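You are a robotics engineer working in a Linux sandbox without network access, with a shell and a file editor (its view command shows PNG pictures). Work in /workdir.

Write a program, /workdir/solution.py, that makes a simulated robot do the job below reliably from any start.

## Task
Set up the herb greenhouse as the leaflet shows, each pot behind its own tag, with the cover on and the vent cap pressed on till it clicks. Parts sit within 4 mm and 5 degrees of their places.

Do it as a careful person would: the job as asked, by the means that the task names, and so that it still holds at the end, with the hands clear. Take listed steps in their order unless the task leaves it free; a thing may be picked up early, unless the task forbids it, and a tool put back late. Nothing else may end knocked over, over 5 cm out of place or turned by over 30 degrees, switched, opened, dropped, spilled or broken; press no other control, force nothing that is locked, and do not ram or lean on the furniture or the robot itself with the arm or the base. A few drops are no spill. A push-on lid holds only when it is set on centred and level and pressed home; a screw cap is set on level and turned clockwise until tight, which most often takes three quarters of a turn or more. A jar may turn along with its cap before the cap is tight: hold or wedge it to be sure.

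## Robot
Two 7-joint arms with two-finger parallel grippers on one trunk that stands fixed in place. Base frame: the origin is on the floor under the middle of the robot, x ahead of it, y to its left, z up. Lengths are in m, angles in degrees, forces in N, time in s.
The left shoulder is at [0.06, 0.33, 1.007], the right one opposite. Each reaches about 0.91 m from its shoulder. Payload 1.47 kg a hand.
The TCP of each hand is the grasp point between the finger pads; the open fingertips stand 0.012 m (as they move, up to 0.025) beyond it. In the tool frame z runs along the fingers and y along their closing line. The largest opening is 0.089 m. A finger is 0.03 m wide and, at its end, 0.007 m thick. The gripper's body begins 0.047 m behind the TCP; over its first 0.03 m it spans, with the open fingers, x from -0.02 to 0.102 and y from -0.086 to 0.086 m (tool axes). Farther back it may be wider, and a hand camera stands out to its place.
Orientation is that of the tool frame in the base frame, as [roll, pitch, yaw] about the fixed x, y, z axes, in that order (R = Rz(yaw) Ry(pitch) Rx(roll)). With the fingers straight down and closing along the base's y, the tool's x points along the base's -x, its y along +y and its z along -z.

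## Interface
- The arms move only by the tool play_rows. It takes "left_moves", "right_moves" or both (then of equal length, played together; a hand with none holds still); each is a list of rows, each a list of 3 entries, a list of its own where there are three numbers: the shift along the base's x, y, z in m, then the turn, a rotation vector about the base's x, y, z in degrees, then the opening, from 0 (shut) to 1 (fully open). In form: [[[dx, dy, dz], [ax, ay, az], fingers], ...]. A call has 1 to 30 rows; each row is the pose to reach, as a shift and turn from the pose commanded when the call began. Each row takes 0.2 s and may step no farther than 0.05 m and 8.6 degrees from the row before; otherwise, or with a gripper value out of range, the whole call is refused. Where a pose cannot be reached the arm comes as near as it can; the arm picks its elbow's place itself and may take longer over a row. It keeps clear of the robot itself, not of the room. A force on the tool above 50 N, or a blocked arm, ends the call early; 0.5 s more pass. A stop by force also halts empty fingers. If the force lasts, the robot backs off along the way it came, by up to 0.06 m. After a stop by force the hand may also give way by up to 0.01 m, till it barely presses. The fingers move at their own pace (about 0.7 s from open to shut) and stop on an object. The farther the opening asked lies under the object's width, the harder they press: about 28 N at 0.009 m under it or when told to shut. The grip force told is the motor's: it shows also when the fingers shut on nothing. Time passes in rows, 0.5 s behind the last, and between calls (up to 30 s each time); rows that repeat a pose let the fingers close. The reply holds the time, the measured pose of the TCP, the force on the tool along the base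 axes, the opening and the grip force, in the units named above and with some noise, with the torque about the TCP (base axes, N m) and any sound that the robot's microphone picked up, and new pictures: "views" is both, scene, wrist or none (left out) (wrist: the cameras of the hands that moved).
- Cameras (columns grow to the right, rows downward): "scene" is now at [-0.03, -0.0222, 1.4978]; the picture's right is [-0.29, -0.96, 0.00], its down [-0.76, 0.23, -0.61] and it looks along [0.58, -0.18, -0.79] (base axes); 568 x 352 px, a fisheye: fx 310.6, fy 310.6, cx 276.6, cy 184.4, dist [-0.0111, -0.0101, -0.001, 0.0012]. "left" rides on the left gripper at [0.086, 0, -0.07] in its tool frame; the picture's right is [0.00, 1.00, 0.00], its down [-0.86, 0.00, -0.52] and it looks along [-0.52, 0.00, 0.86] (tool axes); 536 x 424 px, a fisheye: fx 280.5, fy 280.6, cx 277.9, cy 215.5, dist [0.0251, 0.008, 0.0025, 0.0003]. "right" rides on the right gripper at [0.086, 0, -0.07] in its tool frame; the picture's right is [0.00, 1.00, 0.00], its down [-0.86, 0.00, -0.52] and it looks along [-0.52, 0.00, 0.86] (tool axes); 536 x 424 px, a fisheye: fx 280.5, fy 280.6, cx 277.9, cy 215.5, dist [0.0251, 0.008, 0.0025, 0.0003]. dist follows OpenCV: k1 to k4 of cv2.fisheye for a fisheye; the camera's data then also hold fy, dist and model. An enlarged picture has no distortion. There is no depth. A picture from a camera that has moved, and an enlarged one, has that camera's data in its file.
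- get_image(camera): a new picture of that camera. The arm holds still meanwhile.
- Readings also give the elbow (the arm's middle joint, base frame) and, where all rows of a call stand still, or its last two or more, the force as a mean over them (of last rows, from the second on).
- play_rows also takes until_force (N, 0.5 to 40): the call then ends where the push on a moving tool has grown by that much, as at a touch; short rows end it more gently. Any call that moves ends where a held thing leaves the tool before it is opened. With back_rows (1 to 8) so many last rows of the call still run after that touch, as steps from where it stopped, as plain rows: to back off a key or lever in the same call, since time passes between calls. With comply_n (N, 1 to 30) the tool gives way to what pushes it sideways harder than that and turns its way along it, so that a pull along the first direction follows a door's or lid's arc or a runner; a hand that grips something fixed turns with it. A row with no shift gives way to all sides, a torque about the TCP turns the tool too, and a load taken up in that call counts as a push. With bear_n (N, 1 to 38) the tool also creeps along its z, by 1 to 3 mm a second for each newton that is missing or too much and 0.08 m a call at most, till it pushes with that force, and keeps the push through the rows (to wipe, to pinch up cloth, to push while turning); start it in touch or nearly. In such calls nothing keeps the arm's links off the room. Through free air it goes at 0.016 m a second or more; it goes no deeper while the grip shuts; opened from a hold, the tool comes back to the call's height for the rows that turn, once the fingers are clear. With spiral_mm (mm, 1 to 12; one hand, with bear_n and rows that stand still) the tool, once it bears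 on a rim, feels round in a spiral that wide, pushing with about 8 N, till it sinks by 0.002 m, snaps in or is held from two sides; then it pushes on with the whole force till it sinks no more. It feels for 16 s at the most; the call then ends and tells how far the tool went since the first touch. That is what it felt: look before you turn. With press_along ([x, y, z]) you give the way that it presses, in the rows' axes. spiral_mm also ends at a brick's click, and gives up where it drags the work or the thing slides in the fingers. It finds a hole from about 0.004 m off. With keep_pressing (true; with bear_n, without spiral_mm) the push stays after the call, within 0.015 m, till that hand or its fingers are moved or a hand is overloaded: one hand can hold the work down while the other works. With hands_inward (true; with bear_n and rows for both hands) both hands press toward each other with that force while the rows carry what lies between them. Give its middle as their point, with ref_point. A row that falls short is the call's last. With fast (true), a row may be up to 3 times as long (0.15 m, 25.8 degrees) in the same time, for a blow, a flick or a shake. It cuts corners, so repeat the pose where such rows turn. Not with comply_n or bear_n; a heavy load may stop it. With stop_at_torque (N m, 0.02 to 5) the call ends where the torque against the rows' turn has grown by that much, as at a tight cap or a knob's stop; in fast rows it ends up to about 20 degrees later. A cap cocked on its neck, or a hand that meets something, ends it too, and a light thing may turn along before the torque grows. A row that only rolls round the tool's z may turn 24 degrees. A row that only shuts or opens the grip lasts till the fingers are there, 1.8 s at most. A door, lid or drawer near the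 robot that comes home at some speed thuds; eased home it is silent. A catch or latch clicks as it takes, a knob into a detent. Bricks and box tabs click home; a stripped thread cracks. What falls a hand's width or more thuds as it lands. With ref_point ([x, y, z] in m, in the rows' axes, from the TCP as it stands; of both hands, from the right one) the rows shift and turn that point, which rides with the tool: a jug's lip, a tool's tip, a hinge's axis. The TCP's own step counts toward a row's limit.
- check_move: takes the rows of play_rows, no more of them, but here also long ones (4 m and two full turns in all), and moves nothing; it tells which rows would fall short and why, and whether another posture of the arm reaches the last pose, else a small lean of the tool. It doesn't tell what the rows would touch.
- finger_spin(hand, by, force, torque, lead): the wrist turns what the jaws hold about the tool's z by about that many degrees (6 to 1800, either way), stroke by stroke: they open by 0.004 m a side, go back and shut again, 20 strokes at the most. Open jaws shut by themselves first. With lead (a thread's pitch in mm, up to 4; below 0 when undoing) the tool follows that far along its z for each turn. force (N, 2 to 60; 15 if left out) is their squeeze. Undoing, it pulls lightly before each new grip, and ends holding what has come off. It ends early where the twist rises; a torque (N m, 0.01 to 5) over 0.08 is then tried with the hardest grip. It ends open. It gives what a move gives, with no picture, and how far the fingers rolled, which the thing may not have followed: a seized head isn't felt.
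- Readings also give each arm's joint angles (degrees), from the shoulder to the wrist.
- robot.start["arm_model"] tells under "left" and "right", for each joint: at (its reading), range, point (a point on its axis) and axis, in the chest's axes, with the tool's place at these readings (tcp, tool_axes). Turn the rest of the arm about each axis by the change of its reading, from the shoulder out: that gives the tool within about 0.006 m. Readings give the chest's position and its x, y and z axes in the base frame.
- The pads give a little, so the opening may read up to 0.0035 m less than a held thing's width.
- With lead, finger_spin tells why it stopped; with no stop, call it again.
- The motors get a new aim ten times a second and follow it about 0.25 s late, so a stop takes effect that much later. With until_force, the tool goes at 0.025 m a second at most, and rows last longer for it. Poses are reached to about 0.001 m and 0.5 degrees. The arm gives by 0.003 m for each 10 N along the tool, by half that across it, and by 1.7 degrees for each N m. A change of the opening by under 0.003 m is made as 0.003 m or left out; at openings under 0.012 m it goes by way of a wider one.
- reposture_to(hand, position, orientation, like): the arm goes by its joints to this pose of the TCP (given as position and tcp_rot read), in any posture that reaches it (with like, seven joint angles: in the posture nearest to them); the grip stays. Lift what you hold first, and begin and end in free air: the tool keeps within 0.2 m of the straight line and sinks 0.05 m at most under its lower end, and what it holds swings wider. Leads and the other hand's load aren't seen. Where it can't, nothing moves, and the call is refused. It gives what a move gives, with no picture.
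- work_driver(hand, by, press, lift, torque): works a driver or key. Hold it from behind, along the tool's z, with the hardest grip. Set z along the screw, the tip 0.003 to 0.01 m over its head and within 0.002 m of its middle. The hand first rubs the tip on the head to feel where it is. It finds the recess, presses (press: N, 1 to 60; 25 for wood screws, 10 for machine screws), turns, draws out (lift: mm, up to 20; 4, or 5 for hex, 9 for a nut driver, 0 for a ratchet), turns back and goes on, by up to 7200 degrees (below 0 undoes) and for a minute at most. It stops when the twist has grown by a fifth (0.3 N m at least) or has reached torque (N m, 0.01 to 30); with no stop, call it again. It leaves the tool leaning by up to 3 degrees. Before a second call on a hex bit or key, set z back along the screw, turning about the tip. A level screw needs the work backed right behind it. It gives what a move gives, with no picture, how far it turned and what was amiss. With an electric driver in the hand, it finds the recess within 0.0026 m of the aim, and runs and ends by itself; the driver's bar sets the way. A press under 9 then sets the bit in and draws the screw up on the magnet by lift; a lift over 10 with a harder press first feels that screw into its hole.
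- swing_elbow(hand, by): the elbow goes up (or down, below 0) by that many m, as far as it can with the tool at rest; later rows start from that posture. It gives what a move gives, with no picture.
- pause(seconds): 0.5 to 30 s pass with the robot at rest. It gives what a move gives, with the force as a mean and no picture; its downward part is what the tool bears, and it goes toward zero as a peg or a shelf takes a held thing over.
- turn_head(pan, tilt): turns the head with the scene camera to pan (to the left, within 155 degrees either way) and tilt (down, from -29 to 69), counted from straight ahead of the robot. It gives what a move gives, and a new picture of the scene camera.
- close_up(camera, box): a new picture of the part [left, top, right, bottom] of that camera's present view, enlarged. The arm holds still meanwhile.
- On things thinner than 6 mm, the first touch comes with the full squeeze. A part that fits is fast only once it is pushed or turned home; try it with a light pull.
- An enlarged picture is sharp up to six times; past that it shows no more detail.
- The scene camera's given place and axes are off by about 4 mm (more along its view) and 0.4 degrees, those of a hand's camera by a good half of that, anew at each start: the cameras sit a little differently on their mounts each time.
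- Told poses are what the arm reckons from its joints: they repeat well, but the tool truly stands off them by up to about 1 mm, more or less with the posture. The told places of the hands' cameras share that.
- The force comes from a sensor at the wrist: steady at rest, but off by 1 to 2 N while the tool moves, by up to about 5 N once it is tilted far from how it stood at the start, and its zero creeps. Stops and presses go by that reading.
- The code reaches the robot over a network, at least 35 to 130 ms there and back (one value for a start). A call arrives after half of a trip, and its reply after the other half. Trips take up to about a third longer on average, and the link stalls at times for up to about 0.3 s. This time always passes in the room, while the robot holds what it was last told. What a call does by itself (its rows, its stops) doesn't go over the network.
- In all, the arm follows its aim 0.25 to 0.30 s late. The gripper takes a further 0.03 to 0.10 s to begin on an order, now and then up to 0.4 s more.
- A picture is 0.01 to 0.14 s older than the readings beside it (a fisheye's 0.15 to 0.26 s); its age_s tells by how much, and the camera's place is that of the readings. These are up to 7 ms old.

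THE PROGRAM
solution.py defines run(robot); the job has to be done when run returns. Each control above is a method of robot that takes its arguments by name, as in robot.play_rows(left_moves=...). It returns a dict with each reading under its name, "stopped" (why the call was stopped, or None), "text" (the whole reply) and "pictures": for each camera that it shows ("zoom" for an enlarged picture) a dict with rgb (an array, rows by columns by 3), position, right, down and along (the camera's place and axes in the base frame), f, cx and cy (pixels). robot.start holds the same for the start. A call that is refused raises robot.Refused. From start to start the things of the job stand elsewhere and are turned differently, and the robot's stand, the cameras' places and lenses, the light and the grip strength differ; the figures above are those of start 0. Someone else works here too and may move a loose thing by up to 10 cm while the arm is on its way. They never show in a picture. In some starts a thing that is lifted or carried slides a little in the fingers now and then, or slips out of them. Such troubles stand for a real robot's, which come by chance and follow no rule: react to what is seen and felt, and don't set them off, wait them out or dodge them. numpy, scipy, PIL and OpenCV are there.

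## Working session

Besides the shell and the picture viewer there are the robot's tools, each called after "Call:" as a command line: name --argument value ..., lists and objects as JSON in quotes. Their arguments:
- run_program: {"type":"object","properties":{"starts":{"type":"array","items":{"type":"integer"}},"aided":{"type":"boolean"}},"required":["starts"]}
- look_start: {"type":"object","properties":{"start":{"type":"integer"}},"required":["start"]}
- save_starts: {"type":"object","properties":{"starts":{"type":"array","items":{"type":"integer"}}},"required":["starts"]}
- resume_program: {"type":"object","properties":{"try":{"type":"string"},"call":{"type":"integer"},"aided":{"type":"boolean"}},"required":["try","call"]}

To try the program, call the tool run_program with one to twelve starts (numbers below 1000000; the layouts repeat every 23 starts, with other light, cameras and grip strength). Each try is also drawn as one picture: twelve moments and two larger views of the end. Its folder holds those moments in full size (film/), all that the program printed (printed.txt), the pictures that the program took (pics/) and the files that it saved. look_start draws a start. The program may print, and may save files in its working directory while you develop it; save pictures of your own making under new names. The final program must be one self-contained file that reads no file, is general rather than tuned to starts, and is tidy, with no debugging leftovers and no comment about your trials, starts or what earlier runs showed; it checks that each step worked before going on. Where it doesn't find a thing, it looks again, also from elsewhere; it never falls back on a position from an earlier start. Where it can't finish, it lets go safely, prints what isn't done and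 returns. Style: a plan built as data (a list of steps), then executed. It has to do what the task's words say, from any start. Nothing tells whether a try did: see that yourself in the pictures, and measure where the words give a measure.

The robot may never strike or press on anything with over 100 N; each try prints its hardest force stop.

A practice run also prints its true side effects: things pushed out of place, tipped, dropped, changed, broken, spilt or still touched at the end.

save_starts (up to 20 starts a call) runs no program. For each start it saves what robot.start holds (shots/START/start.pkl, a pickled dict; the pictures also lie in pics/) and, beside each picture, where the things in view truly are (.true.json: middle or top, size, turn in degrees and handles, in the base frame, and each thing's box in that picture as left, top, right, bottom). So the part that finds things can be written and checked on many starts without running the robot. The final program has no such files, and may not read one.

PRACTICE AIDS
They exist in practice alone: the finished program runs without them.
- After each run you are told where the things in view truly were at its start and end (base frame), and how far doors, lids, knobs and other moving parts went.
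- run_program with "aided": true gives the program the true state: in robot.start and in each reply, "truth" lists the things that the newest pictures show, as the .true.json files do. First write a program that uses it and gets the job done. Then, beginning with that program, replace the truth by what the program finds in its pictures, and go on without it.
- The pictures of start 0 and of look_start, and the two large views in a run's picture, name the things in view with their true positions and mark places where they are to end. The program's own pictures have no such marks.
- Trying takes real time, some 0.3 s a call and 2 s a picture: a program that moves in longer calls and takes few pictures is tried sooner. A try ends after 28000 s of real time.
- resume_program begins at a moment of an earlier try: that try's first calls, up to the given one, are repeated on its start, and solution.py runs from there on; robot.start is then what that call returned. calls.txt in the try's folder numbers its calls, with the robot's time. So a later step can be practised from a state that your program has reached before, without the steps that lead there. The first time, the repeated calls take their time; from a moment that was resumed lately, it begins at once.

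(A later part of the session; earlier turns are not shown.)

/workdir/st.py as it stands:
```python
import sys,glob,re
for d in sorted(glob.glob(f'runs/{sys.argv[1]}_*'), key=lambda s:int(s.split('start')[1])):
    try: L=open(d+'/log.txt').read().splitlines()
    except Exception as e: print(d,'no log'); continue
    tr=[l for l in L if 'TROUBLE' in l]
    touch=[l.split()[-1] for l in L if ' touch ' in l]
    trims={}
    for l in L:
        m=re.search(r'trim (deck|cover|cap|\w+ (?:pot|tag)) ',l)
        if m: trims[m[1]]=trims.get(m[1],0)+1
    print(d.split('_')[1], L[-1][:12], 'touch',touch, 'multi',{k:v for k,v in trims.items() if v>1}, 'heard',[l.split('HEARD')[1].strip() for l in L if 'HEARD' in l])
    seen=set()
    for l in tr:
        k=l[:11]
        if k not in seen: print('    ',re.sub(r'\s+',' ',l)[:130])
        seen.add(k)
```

Call:
run_program --starts '[120,122,123,124,125,126,138,139,140,141,142,143]' --aided true

```text
start 120: the program ran to its end; ended at 468 s after 269 calls; force stops 0; side effects: none; picture: runs/046_start120/film.png
truly, at the start (base frame, m): herb trough middle [0.706, 0.112, 0.771], turned -84.0 degrees; pot deck middle [0.696, -0.153, 0.777], turned -3.0 degrees; basil pot middle [0.675, 0.34, 0.789], turned -90.0 degrees; basil tag middle [0.765, 0.44, 0.775], turned -90.0 degrees; chives pot middle [0.75, 0.338, 0.789], turned -91.0 degrees; chives tag middle [0.635, 0.44, 0.775], turned -90.0 degrees; sage pot middle [0.585, 0.34, 0.789], turned 10.0 degrees; sage tag middle [0.7, 0.44, 0.775], turned -90.0 degrees; clear cover middle [0.69, -0.284, 0.798], turned -3.0 degrees; vent cap middle [0.575, 0.44, 0.757], turned -90.0 degrees; left herb greenhouse board middle [0.69, 0.385, 0.758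], turned -90.0 degrees; right herb greenhouse board middle [0.693, -0.218, 0.751], turned -93.0 degrees
truly, at the end (base frame, m): herb trough middle [0.706, 0.112, 0.771], turned -84.0 degrees; pot deck middle [0.707, 0.111, 0.805], turned -84.0 degrees; basil pot middle [0.713, 0.19, 0.793], turned -84.0 degrees; basil tag middle [0.663, 0.186, 0.807], turned -84.0 degrees; chives pot middle [0.721, 0.113, 0.793], turned -84.0 degrees; chives tag middle [0.672, 0.107, 0.807], turned -84.0 degrees; sage pot middle [0.73, 0.036, 0.793], turned 18.0 degrees; sage tag middle [0.68, 0.03, 0.807], turned -84.0 degrees; clear cover middle [0.706, 0.112, 0.843], turned 96.0 degrees; vent cap middle [0.706, 0.112, 0.889], turned -83.0 degrees; left herb greenhouse board middle [0.69, 0.385, 0.758], turned -90.0 degrees
The greenhouse is set up.
calls 269 time 467.5

start 122: the program ran to its end; ended at 446 s after 238 calls; force stops 0; side effects: none; picture: runs/046_start122/film.png
truly, at the start (base frame, m): herb trough middle [0.709, -0.002, 0.771], turned -100.0 degrees; pot deck middle [0.699, -0.239, 0.777], turned -1.0 degrees; basil pot middle [0.673, 0.243, 0.789], turned -89.0 degrees; basil tag middle [0.761, 0.345, 0.775], turned -89.0 degrees; chives pot middle [0.763, 0.245, 0.789], turned -39.0 degrees; chives tag middle [0.632, 0.342, 0.775], turned -89.0 degrees; sage pot middle [0.598, 0.236, 0.789], turned 26.0 degrees; sage tag middle [0.697, 0.344, 0.775], turned -89.0 degrees; clear cover middle [0.696, -0.37, 0.798], turned -1.0 degrees; vent cap middle [0.571, 0.341, 0.757], turned -89.0 degrees; right herb greenhouse board middle [0.697, -0.304, 0.751], turned -91.0 degrees
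truly, at the end (base frame, m): herb trough middle [0.709, -0.002, 0.771], turned -100.0 degrees; pot deck middle [0.71, -0.002, 0.805], turned -100.0 degrees; basil pot middle [0.739, 0.072, 0.793], turned -99.0 degrees; basil tag middle [0.689, 0.081, 0.807], turned -100.0 degrees; chives pot middle [0.725, -0.004, 0.793], turned -33.0 degrees; chives tag middle [0.675, 0.004, 0.807], turned -101.0 degrees; sage pot middle [0.71, -0.081, 0.793], turned 21.0 degrees; sage tag middle [0.661, -0.073, 0.807], turned -100.0 degrees; clear cover middle [0.71, -0.001, 0.842], turned 80.0 degrees; vent cap middle [0.71, -0.001, 0.889], turned -70.0 degrees
The greenhouse is set up.
calls 238 time 445.6

start 123: the program ran to its end; ended at 718 s after 359 calls; force stops 0; side effects: none; picture: runs/046_start123/film.png
truly, at the start (base frame, m): herb trough middle [0.73, -0.014, 0.771], turned -85.0 degrees; pot deck middle [0.674, -0.248, 0.777], turned -1.0 degrees; basil pot middle [0.675, 0.24, 0.789], turned -90.0 degrees; basil tag middle [0.766, 0.34, 0.775], turned -90.0 degrees; chives pot middle [0.765, 0.24, 0.789], turned -40.0 degrees; chives tag middle [0.636, 0.34, 0.775], turned -90.0 degrees; sage pot middle [0.567, 0.224, 0.789], turned -36.0 degrees; sage tag middle [0.701, 0.34, 0.775], turned -90.0 degrees; clear cover middle [0.671, -0.379, 0.798], turned -1.0 degrees; vent cap middle [0.575, 0.34, 0.757], turned -90.0 degrees; right herb greenhouse board middle [0.672, -0.313, 0.751], turned -91.0 degrees
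truly, at the end (base frame, m): herb trough middle [0.73, -0.014, 0.771], turned -85.0 degrees; pot deck middle [0.731, -0.014, 0.805], turned -85.0 degrees; basil pot middle [0.738, 0.065, 0.793], turned -84.0 degrees; basil tag middle [0.688, 0.061, 0.807], turned -85.0 degrees; chives pot middle [0.745, -0.012, 0.793], turned -42.0 degrees; chives tag middle [0.695, -0.017, 0.807], turned -85.0 degrees; sage pot middle [0.752, -0.09, 0.793], turned -60.0 degrees; sage tag middle [0.702, -0.094, 0.807], turned -85.0 degrees; clear cover middle [0.731, -0.013, 0.842], turned 95.0 degrees; vent cap middle [0.731, -0.013, 0.889], turned -85.0 degrees; right herb greenhouse board middle [0.672, -0.313, 0.751], turned -91.0 degrees
stick the sage tag in its slot: the sage tag slipped out of the fingers
stick the basil tag in its slot: the basil tag slipped out of the fingers
stick the basil tag in its slot: the basil tag slipped out of the fingers
stick the basil tag in its slot: the basil tag slipped out of the fingers
The greenhouse is set up.
calls 359 time 718.4

start 124: the program ran to its end; ended at 466 s after 258 calls; force stops 0; side effects: none; picture: runs/046_start124/film.png
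truly, at the start (base frame, m): herb trough middle [0.725, 0.092, 0.771], turned -82.0 degrees; pot deck middle [0.693, -0.152, 0.777], turned 2.0 degrees; basil pot middle [0.669, 0.338, 0.789], turned -88.0 degrees; basil tag middle [0.755, 0.441, 0.775], turned -88.0 degrees; chives pot middle [0.771, 0.329, 0.789], turned -146.0 degrees; chives tag middle [0.625, 0.436, 0.775], turned -88.0 degrees; sage pot middle [0.579, 0.334, 0.789], turned 12.0 degrees; sage tag middle [0.69, 0.439, 0.775], turned -88.0 degrees; clear cover middle [0.698, -0.283, 0.798], turned 2.0 degrees; vent cap middle [0.575, 0.418, 0.757], turned -61.0 degrees
truly, at the end (base frame, m): herb trough middle [0.725, 0.092, 0.771], turned -82.0 degrees; pot deck middle [0.726, 0.092, 0.805], turned -82.0 degrees; basil pot middle [0.729, 0.172, 0.793], turned -83.0 degrees; basil tag middle [0.68, 0.165, 0.807], turned -82.0 degrees; chives pot middle [0.739, 0.094, 0.793], turned -129.0 degrees; chives tag middle [0.69, 0.087, 0.807], turned -82.0 degrees; sage pot middle [0.751, 0.017, 0.793], turned 23.0 degrees; sage tag middle [0.701, 0.009, 0.807], turned -82.0 degrees; clear cover middle [0.725, 0.092, 0.843], turned 98.0 degrees; vent cap middle [0.725, 0.092, 0.889], turned -127.0 degrees; left herb greenhouse board middle [0.682, 0.383, 0.758], turned -88.0 degrees
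hang the chives pot in its hole: the chives pot is no longer where it was
The greenhouse is set up.
calls 258 time 466.3

start 125: the program ran to its end; ended at 470 s after 255 calls; force stops 0; side effects: none; picture: runs/046_start125/film.png
truly, at the start (base frame, m): herb trough middle [0.718, -0.049, 0.771], turned -105.0 degrees; pot deck middle [0.699, -0.315, 0.777], turned -5.0 degrees; basil pot middle [0.675, 0.19, 0.789], turned -90.0 degrees; basil tag middle [0.765, 0.29, 0.775], turned -90.0 degrees; chives pot middle [0.779, 0.205, 0.789], turned 24.0 degrees; chives tag middle [0.635, 0.29, 0.775], turned -90.0 degrees; sage pot middle [0.585, 0.19, 0.789], turned 10.0 degrees; sage tag middle [0.7, 0.29, 0.775], turned -90.0 degrees; clear cover middle [0.689, -0.445, 0.798], turned -5.0 degrees; vent cap middle [0.581, 0.278, 0.757], turned -159.0 degrees; right herb greenhouse board middle [0.694, -0.38, 0.751], turned -95.0 degrees
truly, at the end (base frame, m): herb trough middle [0.718, -0.049, 0.771], turned -105.0 degrees; pot deck middle [0.719, -0.049, 0.805], turned -105.0 degrees; basil pot middle [0.754, 0.023, 0.793], turned -90.0 degrees; basil tag middle [0.705, 0.036, 0.807], turned -105.0 degrees; chives pot middle [0.734, -0.052, 0.793], turned 16.0 degrees; chives tag middle [0.685, -0.039, 0.807], turned -105.0 degrees; sage pot middle [0.713, -0.127, 0.793], turned 14.0 degrees; sage tag middle [0.665, -0.115, 0.807], turned -105.0 degrees; clear cover middle [0.718, -0.048, 0.842], turned 75.0 degrees; vent cap middle [0.718, -0.048, 0.889], turned -159.0 degrees; right herb greenhouse board middle [0.694, -0.38, 0.751], turned -95.0 degrees
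hang the sage pot in its hole: the sage pot slipped out of the fingers
The greenhouse is set up.
calls 255 time 469.5

start 126: the program ran to its end; ended at 444 s after 242 calls; force stops 0; side effects: none; picture: runs/046_start126/film.png
truly, at the start (base frame, m): herb trough middle [0.719, 0.108, 0.771], turned -98.0 degrees; pot deck middle [0.676, -0.139, 0.777], turned 1.0 degrees; basil pot middle [0.673, 0.341, 0.789], turned -89.0 degrees; basil tag middle [0.762, 0.443, 0.775], turned -89.0 degrees; chives pot middle [0.763, 0.343, 0.789], turned -39.0 degrees; chives tag middle [0.632, 0.441, 0.775], turned -89.0 degrees; sage pot middle [0.583, 0.331, 0.789], turned 7.0 degrees; sage tag middle [0.697, 0.442, 0.775], turned -89.0 degrees; clear cover middle [0.678, -0.27, 0.798], turned 1.0 degrees; vent cap middle [0.571, 0.44, 0.757], turned -89.0 degrees; right herb greenhouse board middle [0.677, -0.204, 0.751], turned -89.0 degrees; left herb greenhouse board middle [0.687, 0.387, 0.758], turned -89.0 degrees
truly, at the end (base frame, m): herb trough middle [0.719, 0.108, 0.771], turned -98.0 degrees; pot deck middle [0.72, 0.109, 0.805], turned -98.0 degrees; basil pot middle [0.745, 0.184, 0.793], turned -99.0 degrees; basil tag middle [0.695, 0.19, 0.807], turned -98.0 degrees; chives pot middle [0.733, 0.107, 0.793], turned -36.0 degrees; chives tag middle [0.684, 0.113, 0.807], turned -98.0 degrees; sage pot middle [0.722, 0.03, 0.793], turned -13.0 degrees; sage tag middle [0.673, 0.036, 0.807], turned -98.0 degrees; clear cover middle [0.72, 0.109, 0.842], turned 82.0 degrees; vent cap middle [0.72, 0.109, 0.889], turned -81.0 degrees; left herb greenhouse board middle [0.687, 0.387, 0.758], turned -89.0 degrees
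The greenhouse is set up.
calls 242 time 444.3

start 138: the program ran to its end; ended at 442 s after 239 calls; force stops 0; side effects: none; picture: runs/046_start138/film.png
truly, at the start (base frame, m): herb trough middle [0.725, 0.005, 0.771], turned -96.0 degrees; pot deck middle [0.669, -0.237, 0.777], turned 2.0 degrees; basil pot middle [0.675, 0.24, 0.789], turned -90.0 degrees; basil tag middle [0.766, 0.34, 0.775], turned -90.0 degrees; chives pot middle [0.765, 0.24, 0.789], turned -40.0 degrees; chives tag middle [0.636, 0.34, 0.775], turned -90.0 degrees; sage pot middle [0.565, 0.239, 0.789], turned -156.0 degrees; sage tag middle [0.701, 0.34, 0.775], turned -90.0 degrees; clear cover middle [0.675, -0.368, 0.798], turned 2.0 degrees; vent cap middle [0.575, 0.34, 0.757], turned -90.0 degrees; right herb greenhouse board middle [0.672, -0.302, 0.751], turned -88.0 degrees
truly, at the end (base frame, m): herb trough middle [0.725, 0.005, 0.771], turned -96.0 degrees; pot deck middle [0.726, 0.006, 0.805], turned -96.0 degrees; basil pot middle [0.749, 0.083, 0.793], turned -80.0 degrees; basil tag middle [0.699, 0.087, 0.807], turned -96.0 degrees; chives pot middle [0.741, 0.005, 0.793], turned -46.0 degrees; chives tag middle [0.691, 0.009, 0.807], turned -96.0 degrees; sage pot middle [0.732, -0.072, 0.793], turned -164.0 degrees; sage tag middle [0.683, -0.068, 0.807], turned -96.0 degrees; clear cover middle [0.725, 0.006, 0.843], turned 84.0 degrees; vent cap middle [0.725, 0.006, 0.889], turned -79.0 degrees; right herb greenhouse board middle [0.672, -0.302, 0.751], turned -88.0 degrees
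The greenhouse is set up.
calls 239 time 442.1

start 139: the program ran to its end; ended at 479 s after 267 calls; force stops 0; side effects: none; picture: runs/046_start139/film.png
truly, at the start (base frame, m): herb trough middle [0.714, 0.098, 0.771], turned -86.0 degrees; pot deck middle [0.705, -0.159, 0.777], turned 0.0 degrees; basil pot middle [0.665, 0.344, 0.789], turned -92.0 degrees; basil tag middle [0.76, 0.44, 0.775], turned -92.0 degrees; chives pot middle [0.755, 0.34, 0.789], turned -42.0 degrees; chives tag middle [0.63, 0.445, 0.775], turned -92.0 degrees; sage pot middle [0.576, 0.347, 0.789], turned 8.0 degrees; sage tag middle [0.695, 0.443, 0.775], turned -92.0 degrees; clear cover middle [0.706, -0.29, 0.798], turned 0.0 degrees; vent cap middle [0.569, 0.447, 0.757], turned -92.0 degrees; left herb greenhouse board middle [0.682, 0.388, 0.758], turned -92.0 degrees
truly, at the end (base frame, m): herb trough middle [0.714, 0.098, 0.771], turned -86.0 degrees; pot deck middle [0.714, 0.099, 0.805], turned -86.0 degrees; basil pot middle [0.723, 0.178, 0.793], turned -91.0 degrees; basil tag middle [0.673, 0.174, 0.807], turned -86.0 degrees; chives pot middle [0.729, 0.1, 0.793], turned -31.0 degrees; chives tag middle [0.679, 0.095, 0.807], turned -86.0 degrees; sage pot middle [0.735, 0.022, 0.793], turned 15.0 degrees; sage tag middle [0.684, 0.018, 0.807], turned -86.0 degrees; clear cover middle [0.714, 0.099, 0.842], turned 94.0 degrees; vent cap middle [0.714, 0.099, 0.889], turned -71.0 degrees; left herb greenhouse board middle [0.682, 0.388, 0.758], turned -92.0 degrees
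put the cover on: the cover slipped out of the fingers
The greenhouse is set up.
calls 267 time 479.2

start 140: the program ran to its end; ended at 1629 s after 1075 calls; force stops 0; side effects: none; picture: runs/046_start140/film.png
truly, at the start (base frame, m): herb trough middle [0.693, 0.056, 0.771], turned -100.0 degrees; pot deck middle [0.706, -0.203, 0.777], turned -2.0 degrees; basil pot middle [0.675, 0.29, 0.789], turned -90.0 degrees; basil tag middle [0.765, 0.39, 0.775], turned -90.0 degrees; chives pot middle [0.76, 0.275, 0.789], turned -4.0 degrees; chives tag middle [0.635, 0.39, 0.775], turned -90.0 degrees; sage pot middle [0.585, 0.29, 0.789], turned 10.0 degrees; sage tag middle [0.7, 0.39, 0.775], turned -90.0 degrees; clear cover middle [0.702, -0.334, 0.798], turned -2.0 degrees; vent cap middle [0.575, 0.39, 0.757], turned -90.0 degrees; left herb greenhouse board middle [0.69, 0.335, 0.758], turned -90.0 degrees
truly, at the end (base frame, m): herb trough middle [0.693, 0.056, 0.771], turned -100.0 degrees; pot deck middle [0.694, 0.056, 0.805], turned -100.0 degrees; basil pot middle [0.721, 0.131, 0.793], turned -84.0 degrees; basil tag middle [0.671, 0.139, 0.807], turned -99.0 degrees; chives pot middle [0.708, 0.054, 0.793], turned 1.0 degrees; chives tag middle [0.658, 0.062, 0.807], turned -100.0 degrees; sage pot middle [0.695, -0.023, 0.793], turned 17.0 degrees; sage tag middle [0.645, -0.014, 0.807], turned 81.0 degrees; clear cover middle [0.692, 0.057, 0.842], turned 80.0 degrees; vent cap middle [0.575, 0.39, 0.757], turned -81.0 degrees; left herb greenhouse board middle [0.69, 0.335, 0.758], turned -90.0 degrees
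stick the sage tag in its slot: the sage tag does not go down on its seat
stick the sage tag in its slot: the sage tag is no longer where it was
stick the sage tag in its slot: the sage tag slipped out of the fingers
set the cap on the vent: the cap slipped out of the fingers
set the cap on the vent: the cap does not go down on its seat
set the cap on the vent: the cap does not go down on its seat
set the cap on the vent: the cap does not go down on its seat
set the cap on the vent: the cap does not go down on its seat
set the cap on the vent: the cap does not go down on its seat
set the cap on the vent: the cap does not go down on its seat
set the cap on the vent: the cap does not go down on its seat
set the cap on the vent: the cap does not go down on its seat
Not done: set the cap on the vent; press the cap till it clicks
calls 1075 time 1628.6

start 141: the program ran to its end; ended at 537 s after 279 calls; force stops 0; side effects: none; picture: runs/046_start141/film.png
truly, at the start (base frame, m): herb trough middle [0.696, -0.007, 0.771], turned -101.0 degrees; pot deck middle [0.676, -0.257, 0.777], turned 4.0 degrees; basil pot middle [0.677, 0.241, 0.789], turned -92.0 degrees; basil tag middle [0.771, 0.338, 0.775], turned -92.0 degrees; chives pot middle [0.767, 0.238, 0.789], turned -42.0 degrees; chives tag middle [0.641, 0.342, 0.775], turned -92.0 degrees; sage pot middle [0.587, 0.244, 0.789], turned 8.0 degrees; sage tag middle [0.706, 0.34, 0.775], turned -92.0 degrees; clear cover middle [0.684, -0.388, 0.798], turned 4.0 degrees; vent cap middle [0.58, 0.344, 0.757], turned -92.0 degrees
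truly, at the end (base frame, m): herb trough middle [0.696, -0.007, 0.771], turned -101.0 degrees; pot deck middle [0.697, -0.006, 0.805], turned -101.0 degrees; basil pot middle [0.725, 0.068, 0.793], turned -87.0 degrees; basil tag middle [0.676, 0.078, 0.807], turned -101.0 degrees; chives pot middle [0.711, -0.008, 0.793], turned -41.0 degrees; chives tag middle [0.662, 0.001, 0.807], turned -101.0 degrees; sage pot middle [0.696, -0.085, 0.793], turned 12.0 degrees; sage tag middle [0.647, -0.076, 0.807], turned -101.0 degrees; clear cover middle [0.697, -0.005, 0.842], turned 79.0 degrees; vent cap middle [0.697, -0.005, 0.889], turned -87.0 degrees; right herb greenhouse board middle [0.68, -0.322, 0.751], turned -86.0 degrees
The greenhouse is set up.
calls 279 time 536.8

start 142: the program ran to its end; ended at 511 s after 271 calls; force stops 0; side effects: none; picture: runs/046_start142/film.png
truly, at the start (base frame, m): herb trough middle [0.704, -0.011, 0.771], turned -91.0 degrees; pot deck middle [0.701, -0.259, 0.777], turned -7.0 degrees; basil pot middle [0.682, 0.243, 0.789], turned -85.0 degrees; basil tag middle [0.764, 0.35, 0.775], turned -85.0 degrees; chives pot middle [0.771, 0.25, 0.789], turned -35.0 degrees; chives tag middle [0.634, 0.339, 0.775], turned -85.0 degrees; sage pot middle [0.577, 0.226, 0.789], turned 135.0 degrees; sage tag middle [0.699, 0.345, 0.775], turned -85.0 degrees; clear cover middle [0.685, -0.389, 0.798], turned -7.0 degrees; vent cap middle [0.574, 0.335, 0.757], turned -85.0 degrees; right herb greenhouse board middle [0.693, -0.324, 0.751], turned -97.0 degrees
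truly, at the end (base frame, m): herb trough middle [0.704, -0.011, 0.771], turned -91.0 degrees; pot deck middle [0.705, -0.011, 0.805], turned -91.0 degrees; basil pot middle [0.72, 0.067, 0.793], turned -91.0 degrees; basil tag middle [0.671, 0.067, 0.807], turned -91.0 degrees; chives pot middle [0.719, -0.011, 0.793], turned -38.0 degrees; chives tag middle [0.669, -0.011, 0.807], turned -91.0 degrees; sage pot middle [0.718, -0.089, 0.793], turned 134.0 degrees; sage tag middle [0.668, -0.089, 0.807], turned -91.0 degrees; clear cover middle [0.706, -0.01, 0.842], turned 89.0 degrees; vent cap middle [0.706, -0.01, 0.889], turned -59.0 degrees; right herb greenhouse board middle [0.693, -0.324, 0.751], turned -97.0 degrees
The greenhouse is set up.
calls 271 time 510.5

start 143: the program ran to its end; ended at 549 s after 326 calls; force stops 0; side effects: none; picture: runs/046_start143/film.png
truly, at the start (base frame, m): herb trough middle [0.706, 0.112, 0.771], turned -84.0 degrees; pot deck middle [0.696, -0.153, 0.777], turned -3.0 degrees; basil pot middle [0.675, 0.34, 0.789], turned -90.0 degrees; basil tag middle [0.765, 0.44, 0.775], turned -90.0 degrees; chives pot middle [0.75, 0.338, 0.789], turned -91.0 degrees; chives tag middle [0.635, 0.44, 0.775], turned -90.0 degrees; sage pot middle [0.585, 0.34, 0.789], turned 10.0 degrees; sage tag middle [0.7, 0.44, 0.775], turned -90.0 degrees; clear cover middle [0.69, -0.284, 0.798], turned -3.0 degrees; vent cap middle [0.575, 0.44, 0.757], turned -90.0 degrees; left herb greenhouse board middle [0.69, 0.385, 0.758], turned -90.0 degrees
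truly, at the end (base frame, m): herb trough middle [0.706, 0.112, 0.771], turned -84.0 degrees; pot deck middle [0.706, 0.111, 0.805], turned -84.0 degrees; basil pot middle [0.712, 0.19, 0.793], turned -100.0 degrees; basil tag middle [0.663, 0.185, 0.807], turned -84.0 degrees; chives pot middle [0.721, 0.114, 0.793], turned -84.0 degrees; chives tag middle [0.671, 0.107, 0.807], turned -84.0 degrees; sage pot middle [0.729, 0.035, 0.793], turned 19.0 degrees; sage tag middle [0.679, 0.03, 0.807], turned -84.0 degrees; clear cover middle [0.707, 0.113, 0.842], turned 96.0 degrees; vent cap middle [0.707, 0.113, 0.889], turned -83.0 degrees; left herb greenhouse board middle [0.69, 0.385, 0.758], turned -90.0 degrees
hang the chives pot in its hole: the chives pot slipped out of the fingers
The greenhouse is set up.
calls 326 time 548.7
```

```bash
cd /workdir; python3 st.py 046; awk '/=== PUT cover/{f=1} f' runs/046_start140/log.txt | cut -c1-190 | head -150
```

```text
start120 [269 467.5]  touch ['-0.1', '0.1'] multi {'deck': 5} heard ['snap']
start122 [238 445.6]  touch ['0.6', '0.3'] multi {} heard ['snap']
start123 [359 718.4]  touch ['0.5', '0.4'] multi {} heard ['snap']
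     [129 252.9] TROUBLE in put the sage tag slipped out of the fingers
     [199 389.3] TROUBLE in put the basil tag slipped out of the fingers
     [215 424.8] TROUBLE in set_down the basil tag slipped out of the fingers
     [230 458.6] TROUBLE in put the basil tag slipped out of the fingers
start124 [258 466.3]  touch ['0.8', '0.6'] multi {} heard ['snap']
     [ 78 153.1] TROUBLE in approach the chives pot is no longer where it was
start125 [255 469.5]  touch ['0.6', '0.7'] multi {} heard ['snap']
     [ 63 118.2] TROUBLE in put the sage pot slipped out of the fingers
start126 [242 444.3]  touch ['0.3', '0.4'] multi {} heard ['snap']
start138 [239 442.1]  touch ['0.3', '0.3'] multi {} heard ['snap']
start139 [267 479.2]  touch ['0.3', '0.4'] multi {} heard ['snap']
     [185 334.9] TROUBLE in put the cover slipped out of the fingers
start140 [1075 1628.6 touch ['0.1'] multi {'sage tag': 2, 'cap': 95} heard []
     [153 271.0] TROUBLE in put the sage tag does not go down on its seat
     [186 350.2] TROUBLE in approach the sage tag is no longer where it was
     [205 398.9] TROUBLE in set_down the sage tag slipped out of the fingers
     [319 603.8] TROUBLE in put the cap slipped out of the fingers
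     [409 716.1] TROUBLE in put the cap does not go down on its seat
     [503 842.2] TROUBLE in put the cap does not go down on its seat
     [596 967.4] TROUBLE in put the cap does not go down on its seat
     [690 1096.2] TROUBLE in put the cap does not go down on its seat
     [783 1222.9] TROUBLE in put the cap does not go down on its seat
     [879 1353.2] TROUBLE in put the cap does not go down on its seat
     [972 1479.5] TROUBLE in put the cap does not go down on its seat
     [1067 1607.8] TROUBLE in put the cap does not go down on its seat
start141 [279 536.8]  touch ['2.0', '-0.8'] multi {'cover': 3} heard ['snap']
start142 [271 510.5]  touch ['0.4', '0.5'] multi {} heard ['snap']
start143 [326 548.7]  touch ['-0.1', '0.1'] multi {'deck': 11} heard ['snap']
     [152 245.2] TROUBLE in put the chives pot slipped out of the fingers
[281 527.0] === PUT cover
[282 531.5]  . l play 17 [ 450.3  528.1 1050.4] w 0.0889 g 0.0 F [0.3 0.4 0.5] [-28 -15  -1 121   5  65 -31]  
[283 532.3]  . l repo 0 [ 450.3  528.1 1050.3] w 0.0889 g 0.1 F [0.2 0.2 0.4] [-28 -15  -1 121   5  65 -31]  
[284 537.1]  . r play 21 [666.5  38.6 936.3] w 0.0889 g 0.1 F [-1.1 -0.4  0.4] [ 12  32  23  92 -22  29  14]  
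[285 537.1]  search trough 0.99 rest 0 [692.5  56.  740. ] y-9.4 t0.0 | err [-0.5  1.   0. ] yaw 0.6 true tilt 0
[286 541.0]  . r play 15 [ 714.5 -333.7  967.3] w 0.0889 g 0.0 F [-0.3  0.2  0.2] [-13  26  16  88  -9  52   5]  
[287 541.0]  search cover 0.94 rest 0 [ 700.7 -334.3  750. ] y-91.9 t0.0 | err [-1.3 -0.3  0.5] yaw 0.1 true tilt 0
[287 541.0]  TAKE cover seat 0.10 r [-46.9  25.    0.    0. ] -> [692.5  56.  793.7] y170.6 t0.0
[288 544.5]   . r play 12 [ 698.4 -332.   908.4] w 0.0502 g 0.1 F [-1.1  0.  -0.1] [  6  25  -2  99 -28  43  71]  
[289 544.5]  take cover sup 0.89 seen 1.00 moved [ 0.2  1.1 -0.5  0.   0.  -0.1] | err [-1.1  0.8 -0. ] yaw 0.0 true tilt 0
[289 544.5]     check sup 1.00 seen 1.00
[290 548.2]  . r play 15 [ 699.1 -331.3  858.6] w 0.0502 g 0.0 F [-0.7 -0.3 -0.2] [  5  30  -1 100 -32  38  75]  
[291 549.6]  . r play 2 [ 699.1 -331.1  858.6] w 0.0281 g 27.5 F [-1.   0.2  0.1] [  5  30  -1 100 -32  38  75]  
[292 551.1]  . r play 5 [ 699.  -331.2  888.3] w 0.0281 g 27.8 F [-0.8 -0.1 -1.4] [  5  27   0  99 -30  42  72]  
[293 555.4]  . r play 18 [ 694.5 -132.6  961.2] w 0.0281 g 27.5 F [-1.1 -0.3 -0.9] [  7  24  15  96 -25  41  40]  
[294 559.5]  . r play 18 [690.2  54.5 967.5] w 0.0281 g 28.2 F [-0.7  0.1 -1.2] [ 11  40  30  73 -23  46   8]  
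[295 559.5]  load(1) cover sup 0.90 seen 0.88 moved [ 0.4 -0.2 -3.6 -0.1 -0.4  0.6] | err [-0.5 -0.2 -0.7] yaw 0.2 true tilt 0
[295 559.5]   search trough 0.50 rest 0 [697.2  54.9 740. ] y-6.9 t0.0 | err [ 4.2 -0.1  0. ] yaw 3.1 true tilt 0
[295 559.5]  trough trough sup 0.61 seen 0.77 moved [ 0.  -0.2  0.   0.   0.  -0.2] | err [-0.4  0.8  0. ] yaw 0.4 true tilt 0
[296 561.6]  . r play 6 [690.2  54.4 966.1] w 0.0281 g 28.1 F [-0.7  0.2 -1. ] [ 11  41  30  73 -23  47   8]  
[297 561.6]  load(1) cover sup 0.90 seen 0.88 moved [-0.9  0.4 -1.6  0.4  0.2  0. ] | err [-0.8  0.2 -2.7] yaw -0.3 true tilt 0
[298 565.1]  . r play 14 [691.7  55.  921. ] w 0.0281 g 28.0 F [-0.6  0.  -0.7] [ 12  43  27  76 -25  41  10]  
[298 565.1]  trim cover [1.42, 0.49, 0.52]
[299 566.0]   . r play 2 [691.7  55.1 921.2] w 0.0281 g 28.0 F [-0.7  0.3 -0.8] [ 12  43  27  76 -25  41  10]  
[300 567.0]   . r play 2 [690.8  55.  921. ] w 0.0281 g 27.9 F [-1.  -0.2 -1.1] [ 12  43  27  77 -25  41  10]  
[300 567.0]  trim left [0.52, 0.49, 0.52] calls 2
[301 569.6]  . r play 12 [691.4  55.2 906.2] w 0.0281 g 27.9 F [-0.6 -0.5  0.7] [ 12  44  27  78 -25  39  10] stopped in row 10 (right hand): the force on the tool changed by as mu 
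[301 569.6]  let go cover over seat [ 0.3  0.9 -1.8]
[302 570.8]   . r play 2 [691.3  55.4 906.2] w 0.0502 g 0.0 F [-0.8 -0.1  0.3] [ 12  44  27  77 -26  39  10]  
[303 572.6]   . r play 6 [691.2  55.7 956.3] w 0.0502 g 0.0 F [-0.7 -0.1  0.2] [ 12  41  28  74 -24  46   8]  
[304 572.6] seated cover sup 1.00 seen 1.00 moved [1.  0.3 0.  0.  0.  0.1] | err [-0.4  0.3  0.2] yaw -0.3 true tilt 0
[305 574.0]  . r play 2 [691.3  55.6 956. ] w 0.0 g 22.3 F [-0.7 -0.4  0.2] [ 12  41  28  74 -24  46   8]  
[306 576.0]  . r play 7 [692.8  24.2 935.7] w 0.0 g 22.5 F [-0.3  0.2  0.7] [ 13  43  26  70 -22  53  11]  
[307 578.8]  . r play 11 [692.8  24.4 904.1] w 0.0 g 22.2 F [-0.4  0.   0.3] [ 13  44  25  73 -23  49  12]  
[308 580.5]  . r play 9 [693.   24.4 896.5] w 0.0 g 21.9 F [-0.1 -0.2  1.1] [ 13  45  25  73 -23  48  12] stopped in row 6 (right hand): the force on the tool changed by as muc 
[308 580.5] touch 0.1
[309 582.3] . r play 6 [692.9  24.5 936.7] w 0.0 g 22.7 F [-0.4 -0.1  0.4] [ 13  43  25  70 -22  53  11]  
[309 582.3] === PUT cap
[310 587.2]  . r play 21 [ 449.9 -527.9 1049.8] w 0.0 g 22.7 F [0.  0.  0.3] [-29 -15   0 121   5  65 -31]  
[311 588.0]  . r repo 0 [ 450.  -527.8 1049.9] w 0.0 g 22.4 F [0.1 0.  0.4] [-29 -15   0 121   5  65 -31]  
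[312 591.0]  . l play 12 [569.4 390.8 868.6] w 0.0889 g 0.1 F [0.4 0.1 0.1] [-17   8  11 131  -3  27   2]  
[313 591.0]  search cap 1.00 rest 0 [576.8 390.1 750. ] y0.0 t0.0 | err [1.8 0.1 0. ] yaw 0.0 true tilt 0
[313 591.0]  way up [576.8 390.1 750. ] y0.0 t0.0 | err [1.8 0.1 0. ] yaw 0.0 true tilt 0
[313 591.0]  TAKE cap seat 0.21 l [-60.  15.   0.   0.] -> [693.6  56.3 883.7] y-9.4 t0.0
[314 594.7]   . l play 14 [575.9 391.4 828.9] w 0.06 g 0.2 F [0.3 0.1 0.4] [-33  19  23 121  12  37 -81]  
[315 594.7]  take cap sup 0.71 seen 1.00 moved [-0.3  0.5  2.8  0.   0.   0. ] | err [1.5 0.6 2.8] yaw 0.0 true tilt 0
[315 594.7]     check sup 1.00 seen 1.00
[316 598.2]  . l play 14 [575.9 391.7 781.6] w 0.06 g 0.1 F [0.5 0.4 0.9] [-32  25  22 122  10  30 -81]  
[317 599.6]  . l play 2 [575.9 391.7 781.6] w 0.0365 g 28.2 F [0.3 0.3 0.7] [-32  25  22 122  10  30 -81]  
[318 601.2]  . l play 5 [576.2 391.9 811. ] w 0.0365 g 28.5 F [0.  0.  0.3] [-32  21  22 122  11  34 -81]  
[319 603.8]  . l play 17 [616.3 274.6 838.6] w 0.0247 g 0.1 F [ 0.4 -0.2  0.3] [-20  23  24 114   6  38 -67] stopped in row 11 (left hand): the held thing left the tool; the comma 
[319 603.8]  TROUBLE in put the cap slipped out of the fingers
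[319 603.8] === RECOVER
[320 605.4]  . l play 5 [616.2 274.3 858.5] w 0.0247 g 0.1 F [0.3 0.3 0.1] [-21  21  24 113   7  40 -67]  
[320 605.4] === PUT cap
[321 608.4]  . l play 12 [702.2  53.8 940.4] w 0.0889 g 0.0 F [0.5 0.  0.4] [15 37 12 75 -9 54  4]  
[322 608.4]  search trough 0.86 rest 0 [693.7  53.8 740. ] y-9.9 t0.0 | err [ 0.7 -1.2  0. ] yaw 0.1 true tilt 0
[323 611.6]  . l play 12 [610.1 276.5 868.2] w 0.0889 g 0.0 F [0.5 0.5 0.6] [  0  14   6 122  -2  29   1]  
[324 611.6]  search cap 1.00 rest 1 [607.6 290.5 745.1] y0.2 t9.8 | err [-1.3  0.3 -5. ] yaw 0.0 true tilt 0
[325 614.4]   . l play 8 [604.4 362.7 854.4] w 0.0889 g 0.0 F [0.4 0.4 0.7] [ -8  14   4 124   3  27 -10]  
[327 616.8]   . l play 9 [594.2 223.4 853.7] w 0.0889 g 0.0 F [0.3 0.2 0.6] [  6  14   5 124  -7  26  13]  
[328 616.8]   search cap 1.00 rest 0 [611.1 289.5 753.3] y0.0 t0.0 | err [ 1.1 -0.5  3.3] yaw 0.0 true tilt 0
[328 616.8]   search cap 1.00 rest 0 [611.3 288.7 753. ] y0.0 t0.0 | err [ 1.3 -1.3  3. ] yaw 0.0 true tilt 0
[328 616.8]  closer cap 1.04 rest 0 [610.9 289.1 752.3] y0.0 t0.0 | err [ 0.9 -0.9  2.3] yaw 0.0 true tilt 0
[328 616.8]  way up [610.9 289.1 752.3] y0.0 t0.0 | err [ 0.9 -0.9  2.3] yaw 0.0 true tilt 0
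[328 616.8]  TAKE cap seat 0.22 l [30. 15.  0.  0.] -> [694.7  54.1 883.7] y-24.9 t0.0
[329 620.8]   . l play 10 [609.8 288.5 830.7] w 0.06 g 0.1 F [0.2 0.3 0.6] [ 13  19  -7 120 -14  29  48]  
[330 620.8]  take cap sup 0.78 seen 1.00 moved [ 0.3 -0.2  0.2  0.   0.   0. ] | err [ 1.2 -1.1  2.5] yaw 0.0 true tilt 0
[330 620.8]     check sup 1.00 seen 1.00
[331 624.3]  . l play 14 [610.4 288.7 781.2] w 0.06 g 0.0 F [0.4 0.5 0.7] [ 13  26  -8 121 -15  22  50]  
[332 625.6]  . l play 2 [610.4 288.8 781.4] w 0.0369 g 28.0 F [0.6 0.8 0.9] [ 13  26  -8 121 -15  22  50]  
[333 627.2]  . l play 5 [610.7 288.4 811.2] w 0.0369 g 28.2 F [0.1 0.1 0.4] [ 13  22  -7 120 -14  26  49]  
[334 633.4]  . l play 28 [654.2  50.2 929.9] w 0.0369 g 27.8 F [0.3 0.5 0.4] [ 24  29   4  88 -13  52  40]  
[335 633.4]  load(2) cap sup 0.93 seen 0.97 moved [ 0.6  0.   0.9 -0.  -2.8 -0.1] | err [ 0.4 -0.6  1.7] yaw 0.0 true tilt 0
[335 633.4]   search trough 0.50 rest 0 [696.1  52.5 740. ] y-9.8 t0.0 | err [ 3.1 -2.5  0. ] yaw 0.2 true tilt 0
[335 633.4]  trough trough sup 0.40 seen 0.93 moved [ 2.2 -1.3  0.   0.   0.   0.1] | err [ 2.9 -2.5  0. ] yaw 0.2 true tilt 0
[335 633.4]  seat cover sup 1.00 seen 1.00 moved [-0.5  1.7  0.   0.   0.   0. ] 
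[336 636.0]  . l play 9 [695.3  55.2 940.7] w 0.0369 g 27.5 F [0.2 0.4 0.1] [ 22  38   4  71 -10  61  35]  
[337 637.8]  . l play 6 [695.1  55.7 926.8] w 0.0369 g 27.9 F [0.2 0.2 0.4] [ 22  38   4  72 -10  59  35]  
[338 637.8]  load(2) cap sup 0.98 seen 0.97 moved [ 0.4  0.   0.4  0.2 -2.7 -0.1] | err [ 1.1 -0.4  3.6] yaw 0.0 true tilt 3
[338 637.8]  seat cover sup 0.00 seen 0.00 moved [0. 0. 0. 0. 0. 0.] 
[339 639.7]  . l play 6 [693.4  55.9 922.3] w 0.0369 g 27.6 F [0.1 0.2 0.3] [ 24  38   2  74 -12  57  41]  
[339 639.7]  trim cap [0.25, 0.28, 0.47]
[339 639.7]  trim left [0.25, 0.28, 0.47] calls 0
[340 641.4]  . l play 10 [693.8  55.7 915.6] w 0.0369 g 28.0 F [0.4 0.4 0.9] [ 24  38   2  75 -12  56  41] stopped in row 6 (left hand): the force on the tool changed by as much 
[341 641.4]  load(2) cap sup 0.98 seen 0.98 moved [ 0.3  0.   0.4  0.2 -2.6 -0. ] | err [ 1.5 -1.2  3.6] yaw 0.0 true tilt 1
[341 641.4]  seat cover sup 0.00 seen 0.00 moved [0. 0. 0. 0. 0. 0.] 
[342 643.0]  . l play 4 [693.8  55.7 925.3] w 0.0369 g 28.2 F [0.1 0.3 0.2] [ 24  38   2  74 -12  57  41]  
[343 644.7]  . l play 6 [693.8  55.7 925.3] w 0.0369 g 28.0 F [0.6 0.5 0.4] [ 24  38   2  74 -12  57  40]  
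[344 644.7]  load(2) cap sup 0.98 seen 0.98 moved [ 0.4  0.   0.4  0.5 -2.6  0.1] | err [ 1.5 -1.1  4.2] yaw 0.0 true tilt 1
[344 644.7]  seat cover sup 0.00 seen 0.00 moved [0. 0. 0. 0. 0. 0.] 
[345 646.4]  . l play 5 [693.2  55.4 921.2] w 0.0369 g 28.0 F [0.4 0.1 0.6] [ 24  38   3  75 -12  57  38]  
[345 646.4]  trim cap [0.53, 0.34, 0.65]
[345 646.4]  trim left [0.53, 0.34, 0.65] calls 0
[346 648.2]  . l play 9 [693.5  55.5 915.8] w 0.0369 g 27.8 F [0.3 0.  1. ] [ 24  38   3  76 -12  55  38] stopped in row 6 (left hand): the force on the tool changed by as much 
[347 648.2]  load(2) cap sup 0.98 seen 0.98 moved [ 0.3  0.   0.4  0.2 -2.5  0.1] | err [ 1.1 -0.4  3.6] yaw 0.0 true tilt 1
[347 648.2]  seat cover sup 0.00 seen 0.00 moved [0. 0. 0. 0. 0. 0.] 
[348 649.7]  . l play 4 [693.   56.1 924.6] w 0.0369 g 27.7 F [0.2 0.4 0.3] [ 24  37   3  75 -12  56  38]  
[349 651.5]  . l play 6 [693.7  56.1 924.7] w 0.0369 g 28.1 F [0.6 0.  0.3] [ 23  38   3  74 -11  57  37]  
[350 651.5]  load(2) cap sup 0.98 seen 0.98 moved [ 0.3 -0.   0.4 -0.1 -2.5  0.1] | err [ 1.1 -0.8  4.6] yaw 0.0 true tilt 1
[350 651.5]  seat cover sup 0.00 seen 0.00 moved [0. 0. 0. 0. 0. 0.] 
[351 653.2]  . l play 5 [694.9  55.2 921.9] w 0.0369 g 27.6 F [0.3 0.2 0.4] [ 23  38   3  75 -12  56  37]  
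[351 653.2]  trim cap [0.51, 0.46, 0.17]
[351 653.2]  trim left [0.51, 0.46, 0.17] calls 0
[352 654.6]  . l play 10 [695.2  55.  921.1] w 0.0369 g 28.1 F [ 0.1 -0.1  0.6] [ 23  38   3  74 -12  56  37] stopped in row 4 (left hand): the force on the tool changed by as much 
[353 654.6]  load(2) cap sup 0.98 seen 0.98 moved [ 0.3 -0.   0.4 -0.2 -2.6 -0.2] | err [ 0.8 -0.9  4. ] yaw 0.0 true tilt 1
[353 654.6]  seat cover sup 0.00 seen 0.00 moved [0. 0. 0. 0. 0. 0.] 
[354 656.1]  . l play 4 [695.4  55.2 925.1] w 0.0369 g 27.7 F [0.4 0.2 0.7] [ 23  38   3  74 -11  57  36]  
[355 657.9]  . l play 6 [692.5  56.3 924.8] w 0.0369 g 28.1 F [0.2 0.4 0.5] [ 23  37   4  76 -11  56  36]  
[356 657.9]  load(2) cap sup 0.98 seen 0.98 moved [ 0.4  0.   0.5  0.1 -2.7  0.1] | err [ 1.1 -0.8  3.7] yaw 0.0 true tilt 1
[356 657.9]  seat cover sup 0.00 seen 0.00 moved [0. 0. 0. 0. 0. 0.] 
[357 659.6]  . l play 5 [693.3  55.4 921.6] w 0.0369 g 27.8 F [0.3 0.1 0.3] [ 24  37   3  76 -12  55  37]  
[357 659.6]  trim cap [0.67, 0.53, 0.32]
[357 659.6]  trim left [0.67, 0.53, 0.32] calls 0
[358 661.4]  . l play 10 [693.2  55.5 915.7] w 0.0369 g 28.4 F [0.4 0.3 1. ] [ 24  38   3  76 -12  55  37] stopped in row 6 (left hand): the force on the tool changed by as much 
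[359 661.4]  load(2) cap sup 0.98 seen 0.98 moved [ 0.3 -0.   0.4 -0.4 -2.5 -0.1] | err [ 0.9 -0.4  3.6] yaw 0.0 true tilt 1
[359 661.4]  seat cover sup 0.00 seen 0.00 moved [0. 0. 0. 0. 0. 0.] 
[360 662.9]  . l play 4 [692.6  55.8 925. ] w 0.0369 g 28.0 F [0.3 0.6 0.1] [ 24  37   3  76 -12  56  37]  
[361 664.6]  . l play 6 [693.7  56.8 925. ] w 0.0369 g 27.5 F [0.8 0.2 0.3] [ 23  37   3  75 -11  56  36]  
[362 664.6]  load(2) cap sup 0.98 seen 0.98 moved [ 0.4  0.   0.5  0.4 -2.7 -0.1] | err [ 1.3 -1.1  4. ] yaw 0.0 true tilt 1
[362 664.6]  seat cover sup 0.00 seen 0.00 moved [0. 0. 0. 0. 0. 0.] 
[363 666.3]  . l play 5 [694.   56.5 921. ] w 0.0369 g 28.2 F [0.1 0.5 0.1] [ 22  37   4  76 -11  55  33]  
[363 666.3]  trim cap [0.34, 0.18, 0.77]
[363 666.3]  trim left [0.34, 0.18, 0.77] calls 0
[364 668.1]  . l play 9 [694.6  56.  915.8] w 0.0369 g 28.0 F [-0.1  0.5  1.4] [ 22  38   4  76 -11  54  33] stopped in row 6 (left hand): the force on the tool changed by as much 
[365 668.1]  load(2) cap sup 0.98 seen 0.98 moved [ 0.4  0.   0.5  0.5 -2.7 -0.2] | err [ 1.2 -1.   3.8] yaw 0.0 true tilt 1
[365 668.1]  seat cover sup 0.00 seen 0.00 moved [0. 0. 0. 0. 0. 0.] 
[366 669.6]  . l play 4 [693.6  56.5 924.6] w 0.0369 g 28.0 F [0.5 0.4 0.3] [ 22  37   4  76 -11  56  33]  
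[367 671.4]  . l play 6 [692.8  55.2 924.5] w 0.0369 g 28.2 F [0.2 0.1 0.4] [ 23  37   4  76 -11  56  34]  
[368 671.4]  load(2) cap sup 0.98 seen 0.98 moved [ 0.4 -0.   0.5 -0.7 -2.7  0.2] | err [ 1.4 -0.7  4.4] yaw 0.0 true tilt 1
[368 671.4]  seat cover sup 0.00 seen 0.00 moved [0. 0. 0. 0. 0. 0.] 
[369 673.1]  . l play 5 [693.8  55.2 921.7] w 0.0369 g 27.2 F [0.1 0.4 0.2] [ 23  37   3  76 -11  56  36]  
[369 673.1]  trim cap [0.37, 0.17, 0.27]
[369 673.1]  trim left [0.37, 0.17, 0.27] calls 0
[370 674.5]  . l play 10 [693.7  55.6 920.5] w 0.0369 g 27.6 F [0.2 0.6 0.5] [ 23  38   3  76 -11  56  36] stopped in row 4 (left hand): the force on the tool changed by as much 
[371 674.5]  load(2) cap sup 0.98 seen 0.98 moved [ 0.4  0.   0.4 -0.1 -2.7 -0.1] | err [ 1.2 -0.5  4.4] yaw 0.0 true tilt 1
[371 674.5]  seat cover sup 0.00 seen 0.00 moved [0. 0. 0. 0. 0. 0.] 
[372 676.0]  . l play 4 [694.   55.5 925.3] w 0.0369 g 28.1 F [0.  0.3 0.3] [ 23  37   3  75 -11  56  36]  
[373 677.8]  . l play 6 [693.9  55.6 925.2] w 0.0369 g 28.1 F [0.2 0.6 0.1] [ 23  37   4  75 -11  56  35]  
[374 677.8]  load(2) cap sup 0.98 seen 0.98 moved [ 0.4  0.   0.5  0.4 -2.8  0. ] | err [ 1.5 -0.3  4.2] yaw 0.0 true tilt 1
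[374 677.8]  seat cover sup 0.00 seen 0.00 moved [0. 0. 0. 0. 0. 0.] 
[375 679.5]  . l play 5 [693.6  55.3 921.5] w 0.0369 g 27.8 F [0.2 0.2 0. ] [ 24  38   3  75 -11  57  37]  
[375 679.5]  trim cap [0.22, 0.56, 0.33]
[375 679.5]  trim left [0.22, 0.56, 0.33] calls 0
[376 681.4]  . l play 10 [693.8  55.5 915.7] w 0.0369 g 27.8 F [0.2 0.  0.8] [ 24  38   3  76 -12  55  37] stopped in row 6 (left hand): the force on the tool changed by as much 
[377 681.4]  load(2) cap sup 0.98 seen 0.98 moved [ 0.4 -0.   0.5 -0.2 -2.6  0. ] | err [ 1.5 -0.4  3.7] yaw 0.0 true tilt 1
[377 681.4]  seat cover sup 0.00 seen 0.00 moved [0. 0. 0. 0. 0. 0.] 
[378 682.9]  . l play 4 [693.4  55.8 924.7] w 0.0369 g 27.7 F [0.  0.3 0.2] [ 24  37   3  75 -11  56  37]  
[379 684.7]  . l play 6 [693.4  55.8 924.4] w 0.0369 g 27.8 F [-0.3  0.3  0.3] [ 23  38   3  74 -11  57  37]  
[380 684.7]  load(2) cap sup 0.98 seen 0.98 moved [ 0.4  0.1  0.5  0.7 -2.7 -0.2] | err [ 0.9 -1.2  4.4] yaw 0.0 true tilt 1
```

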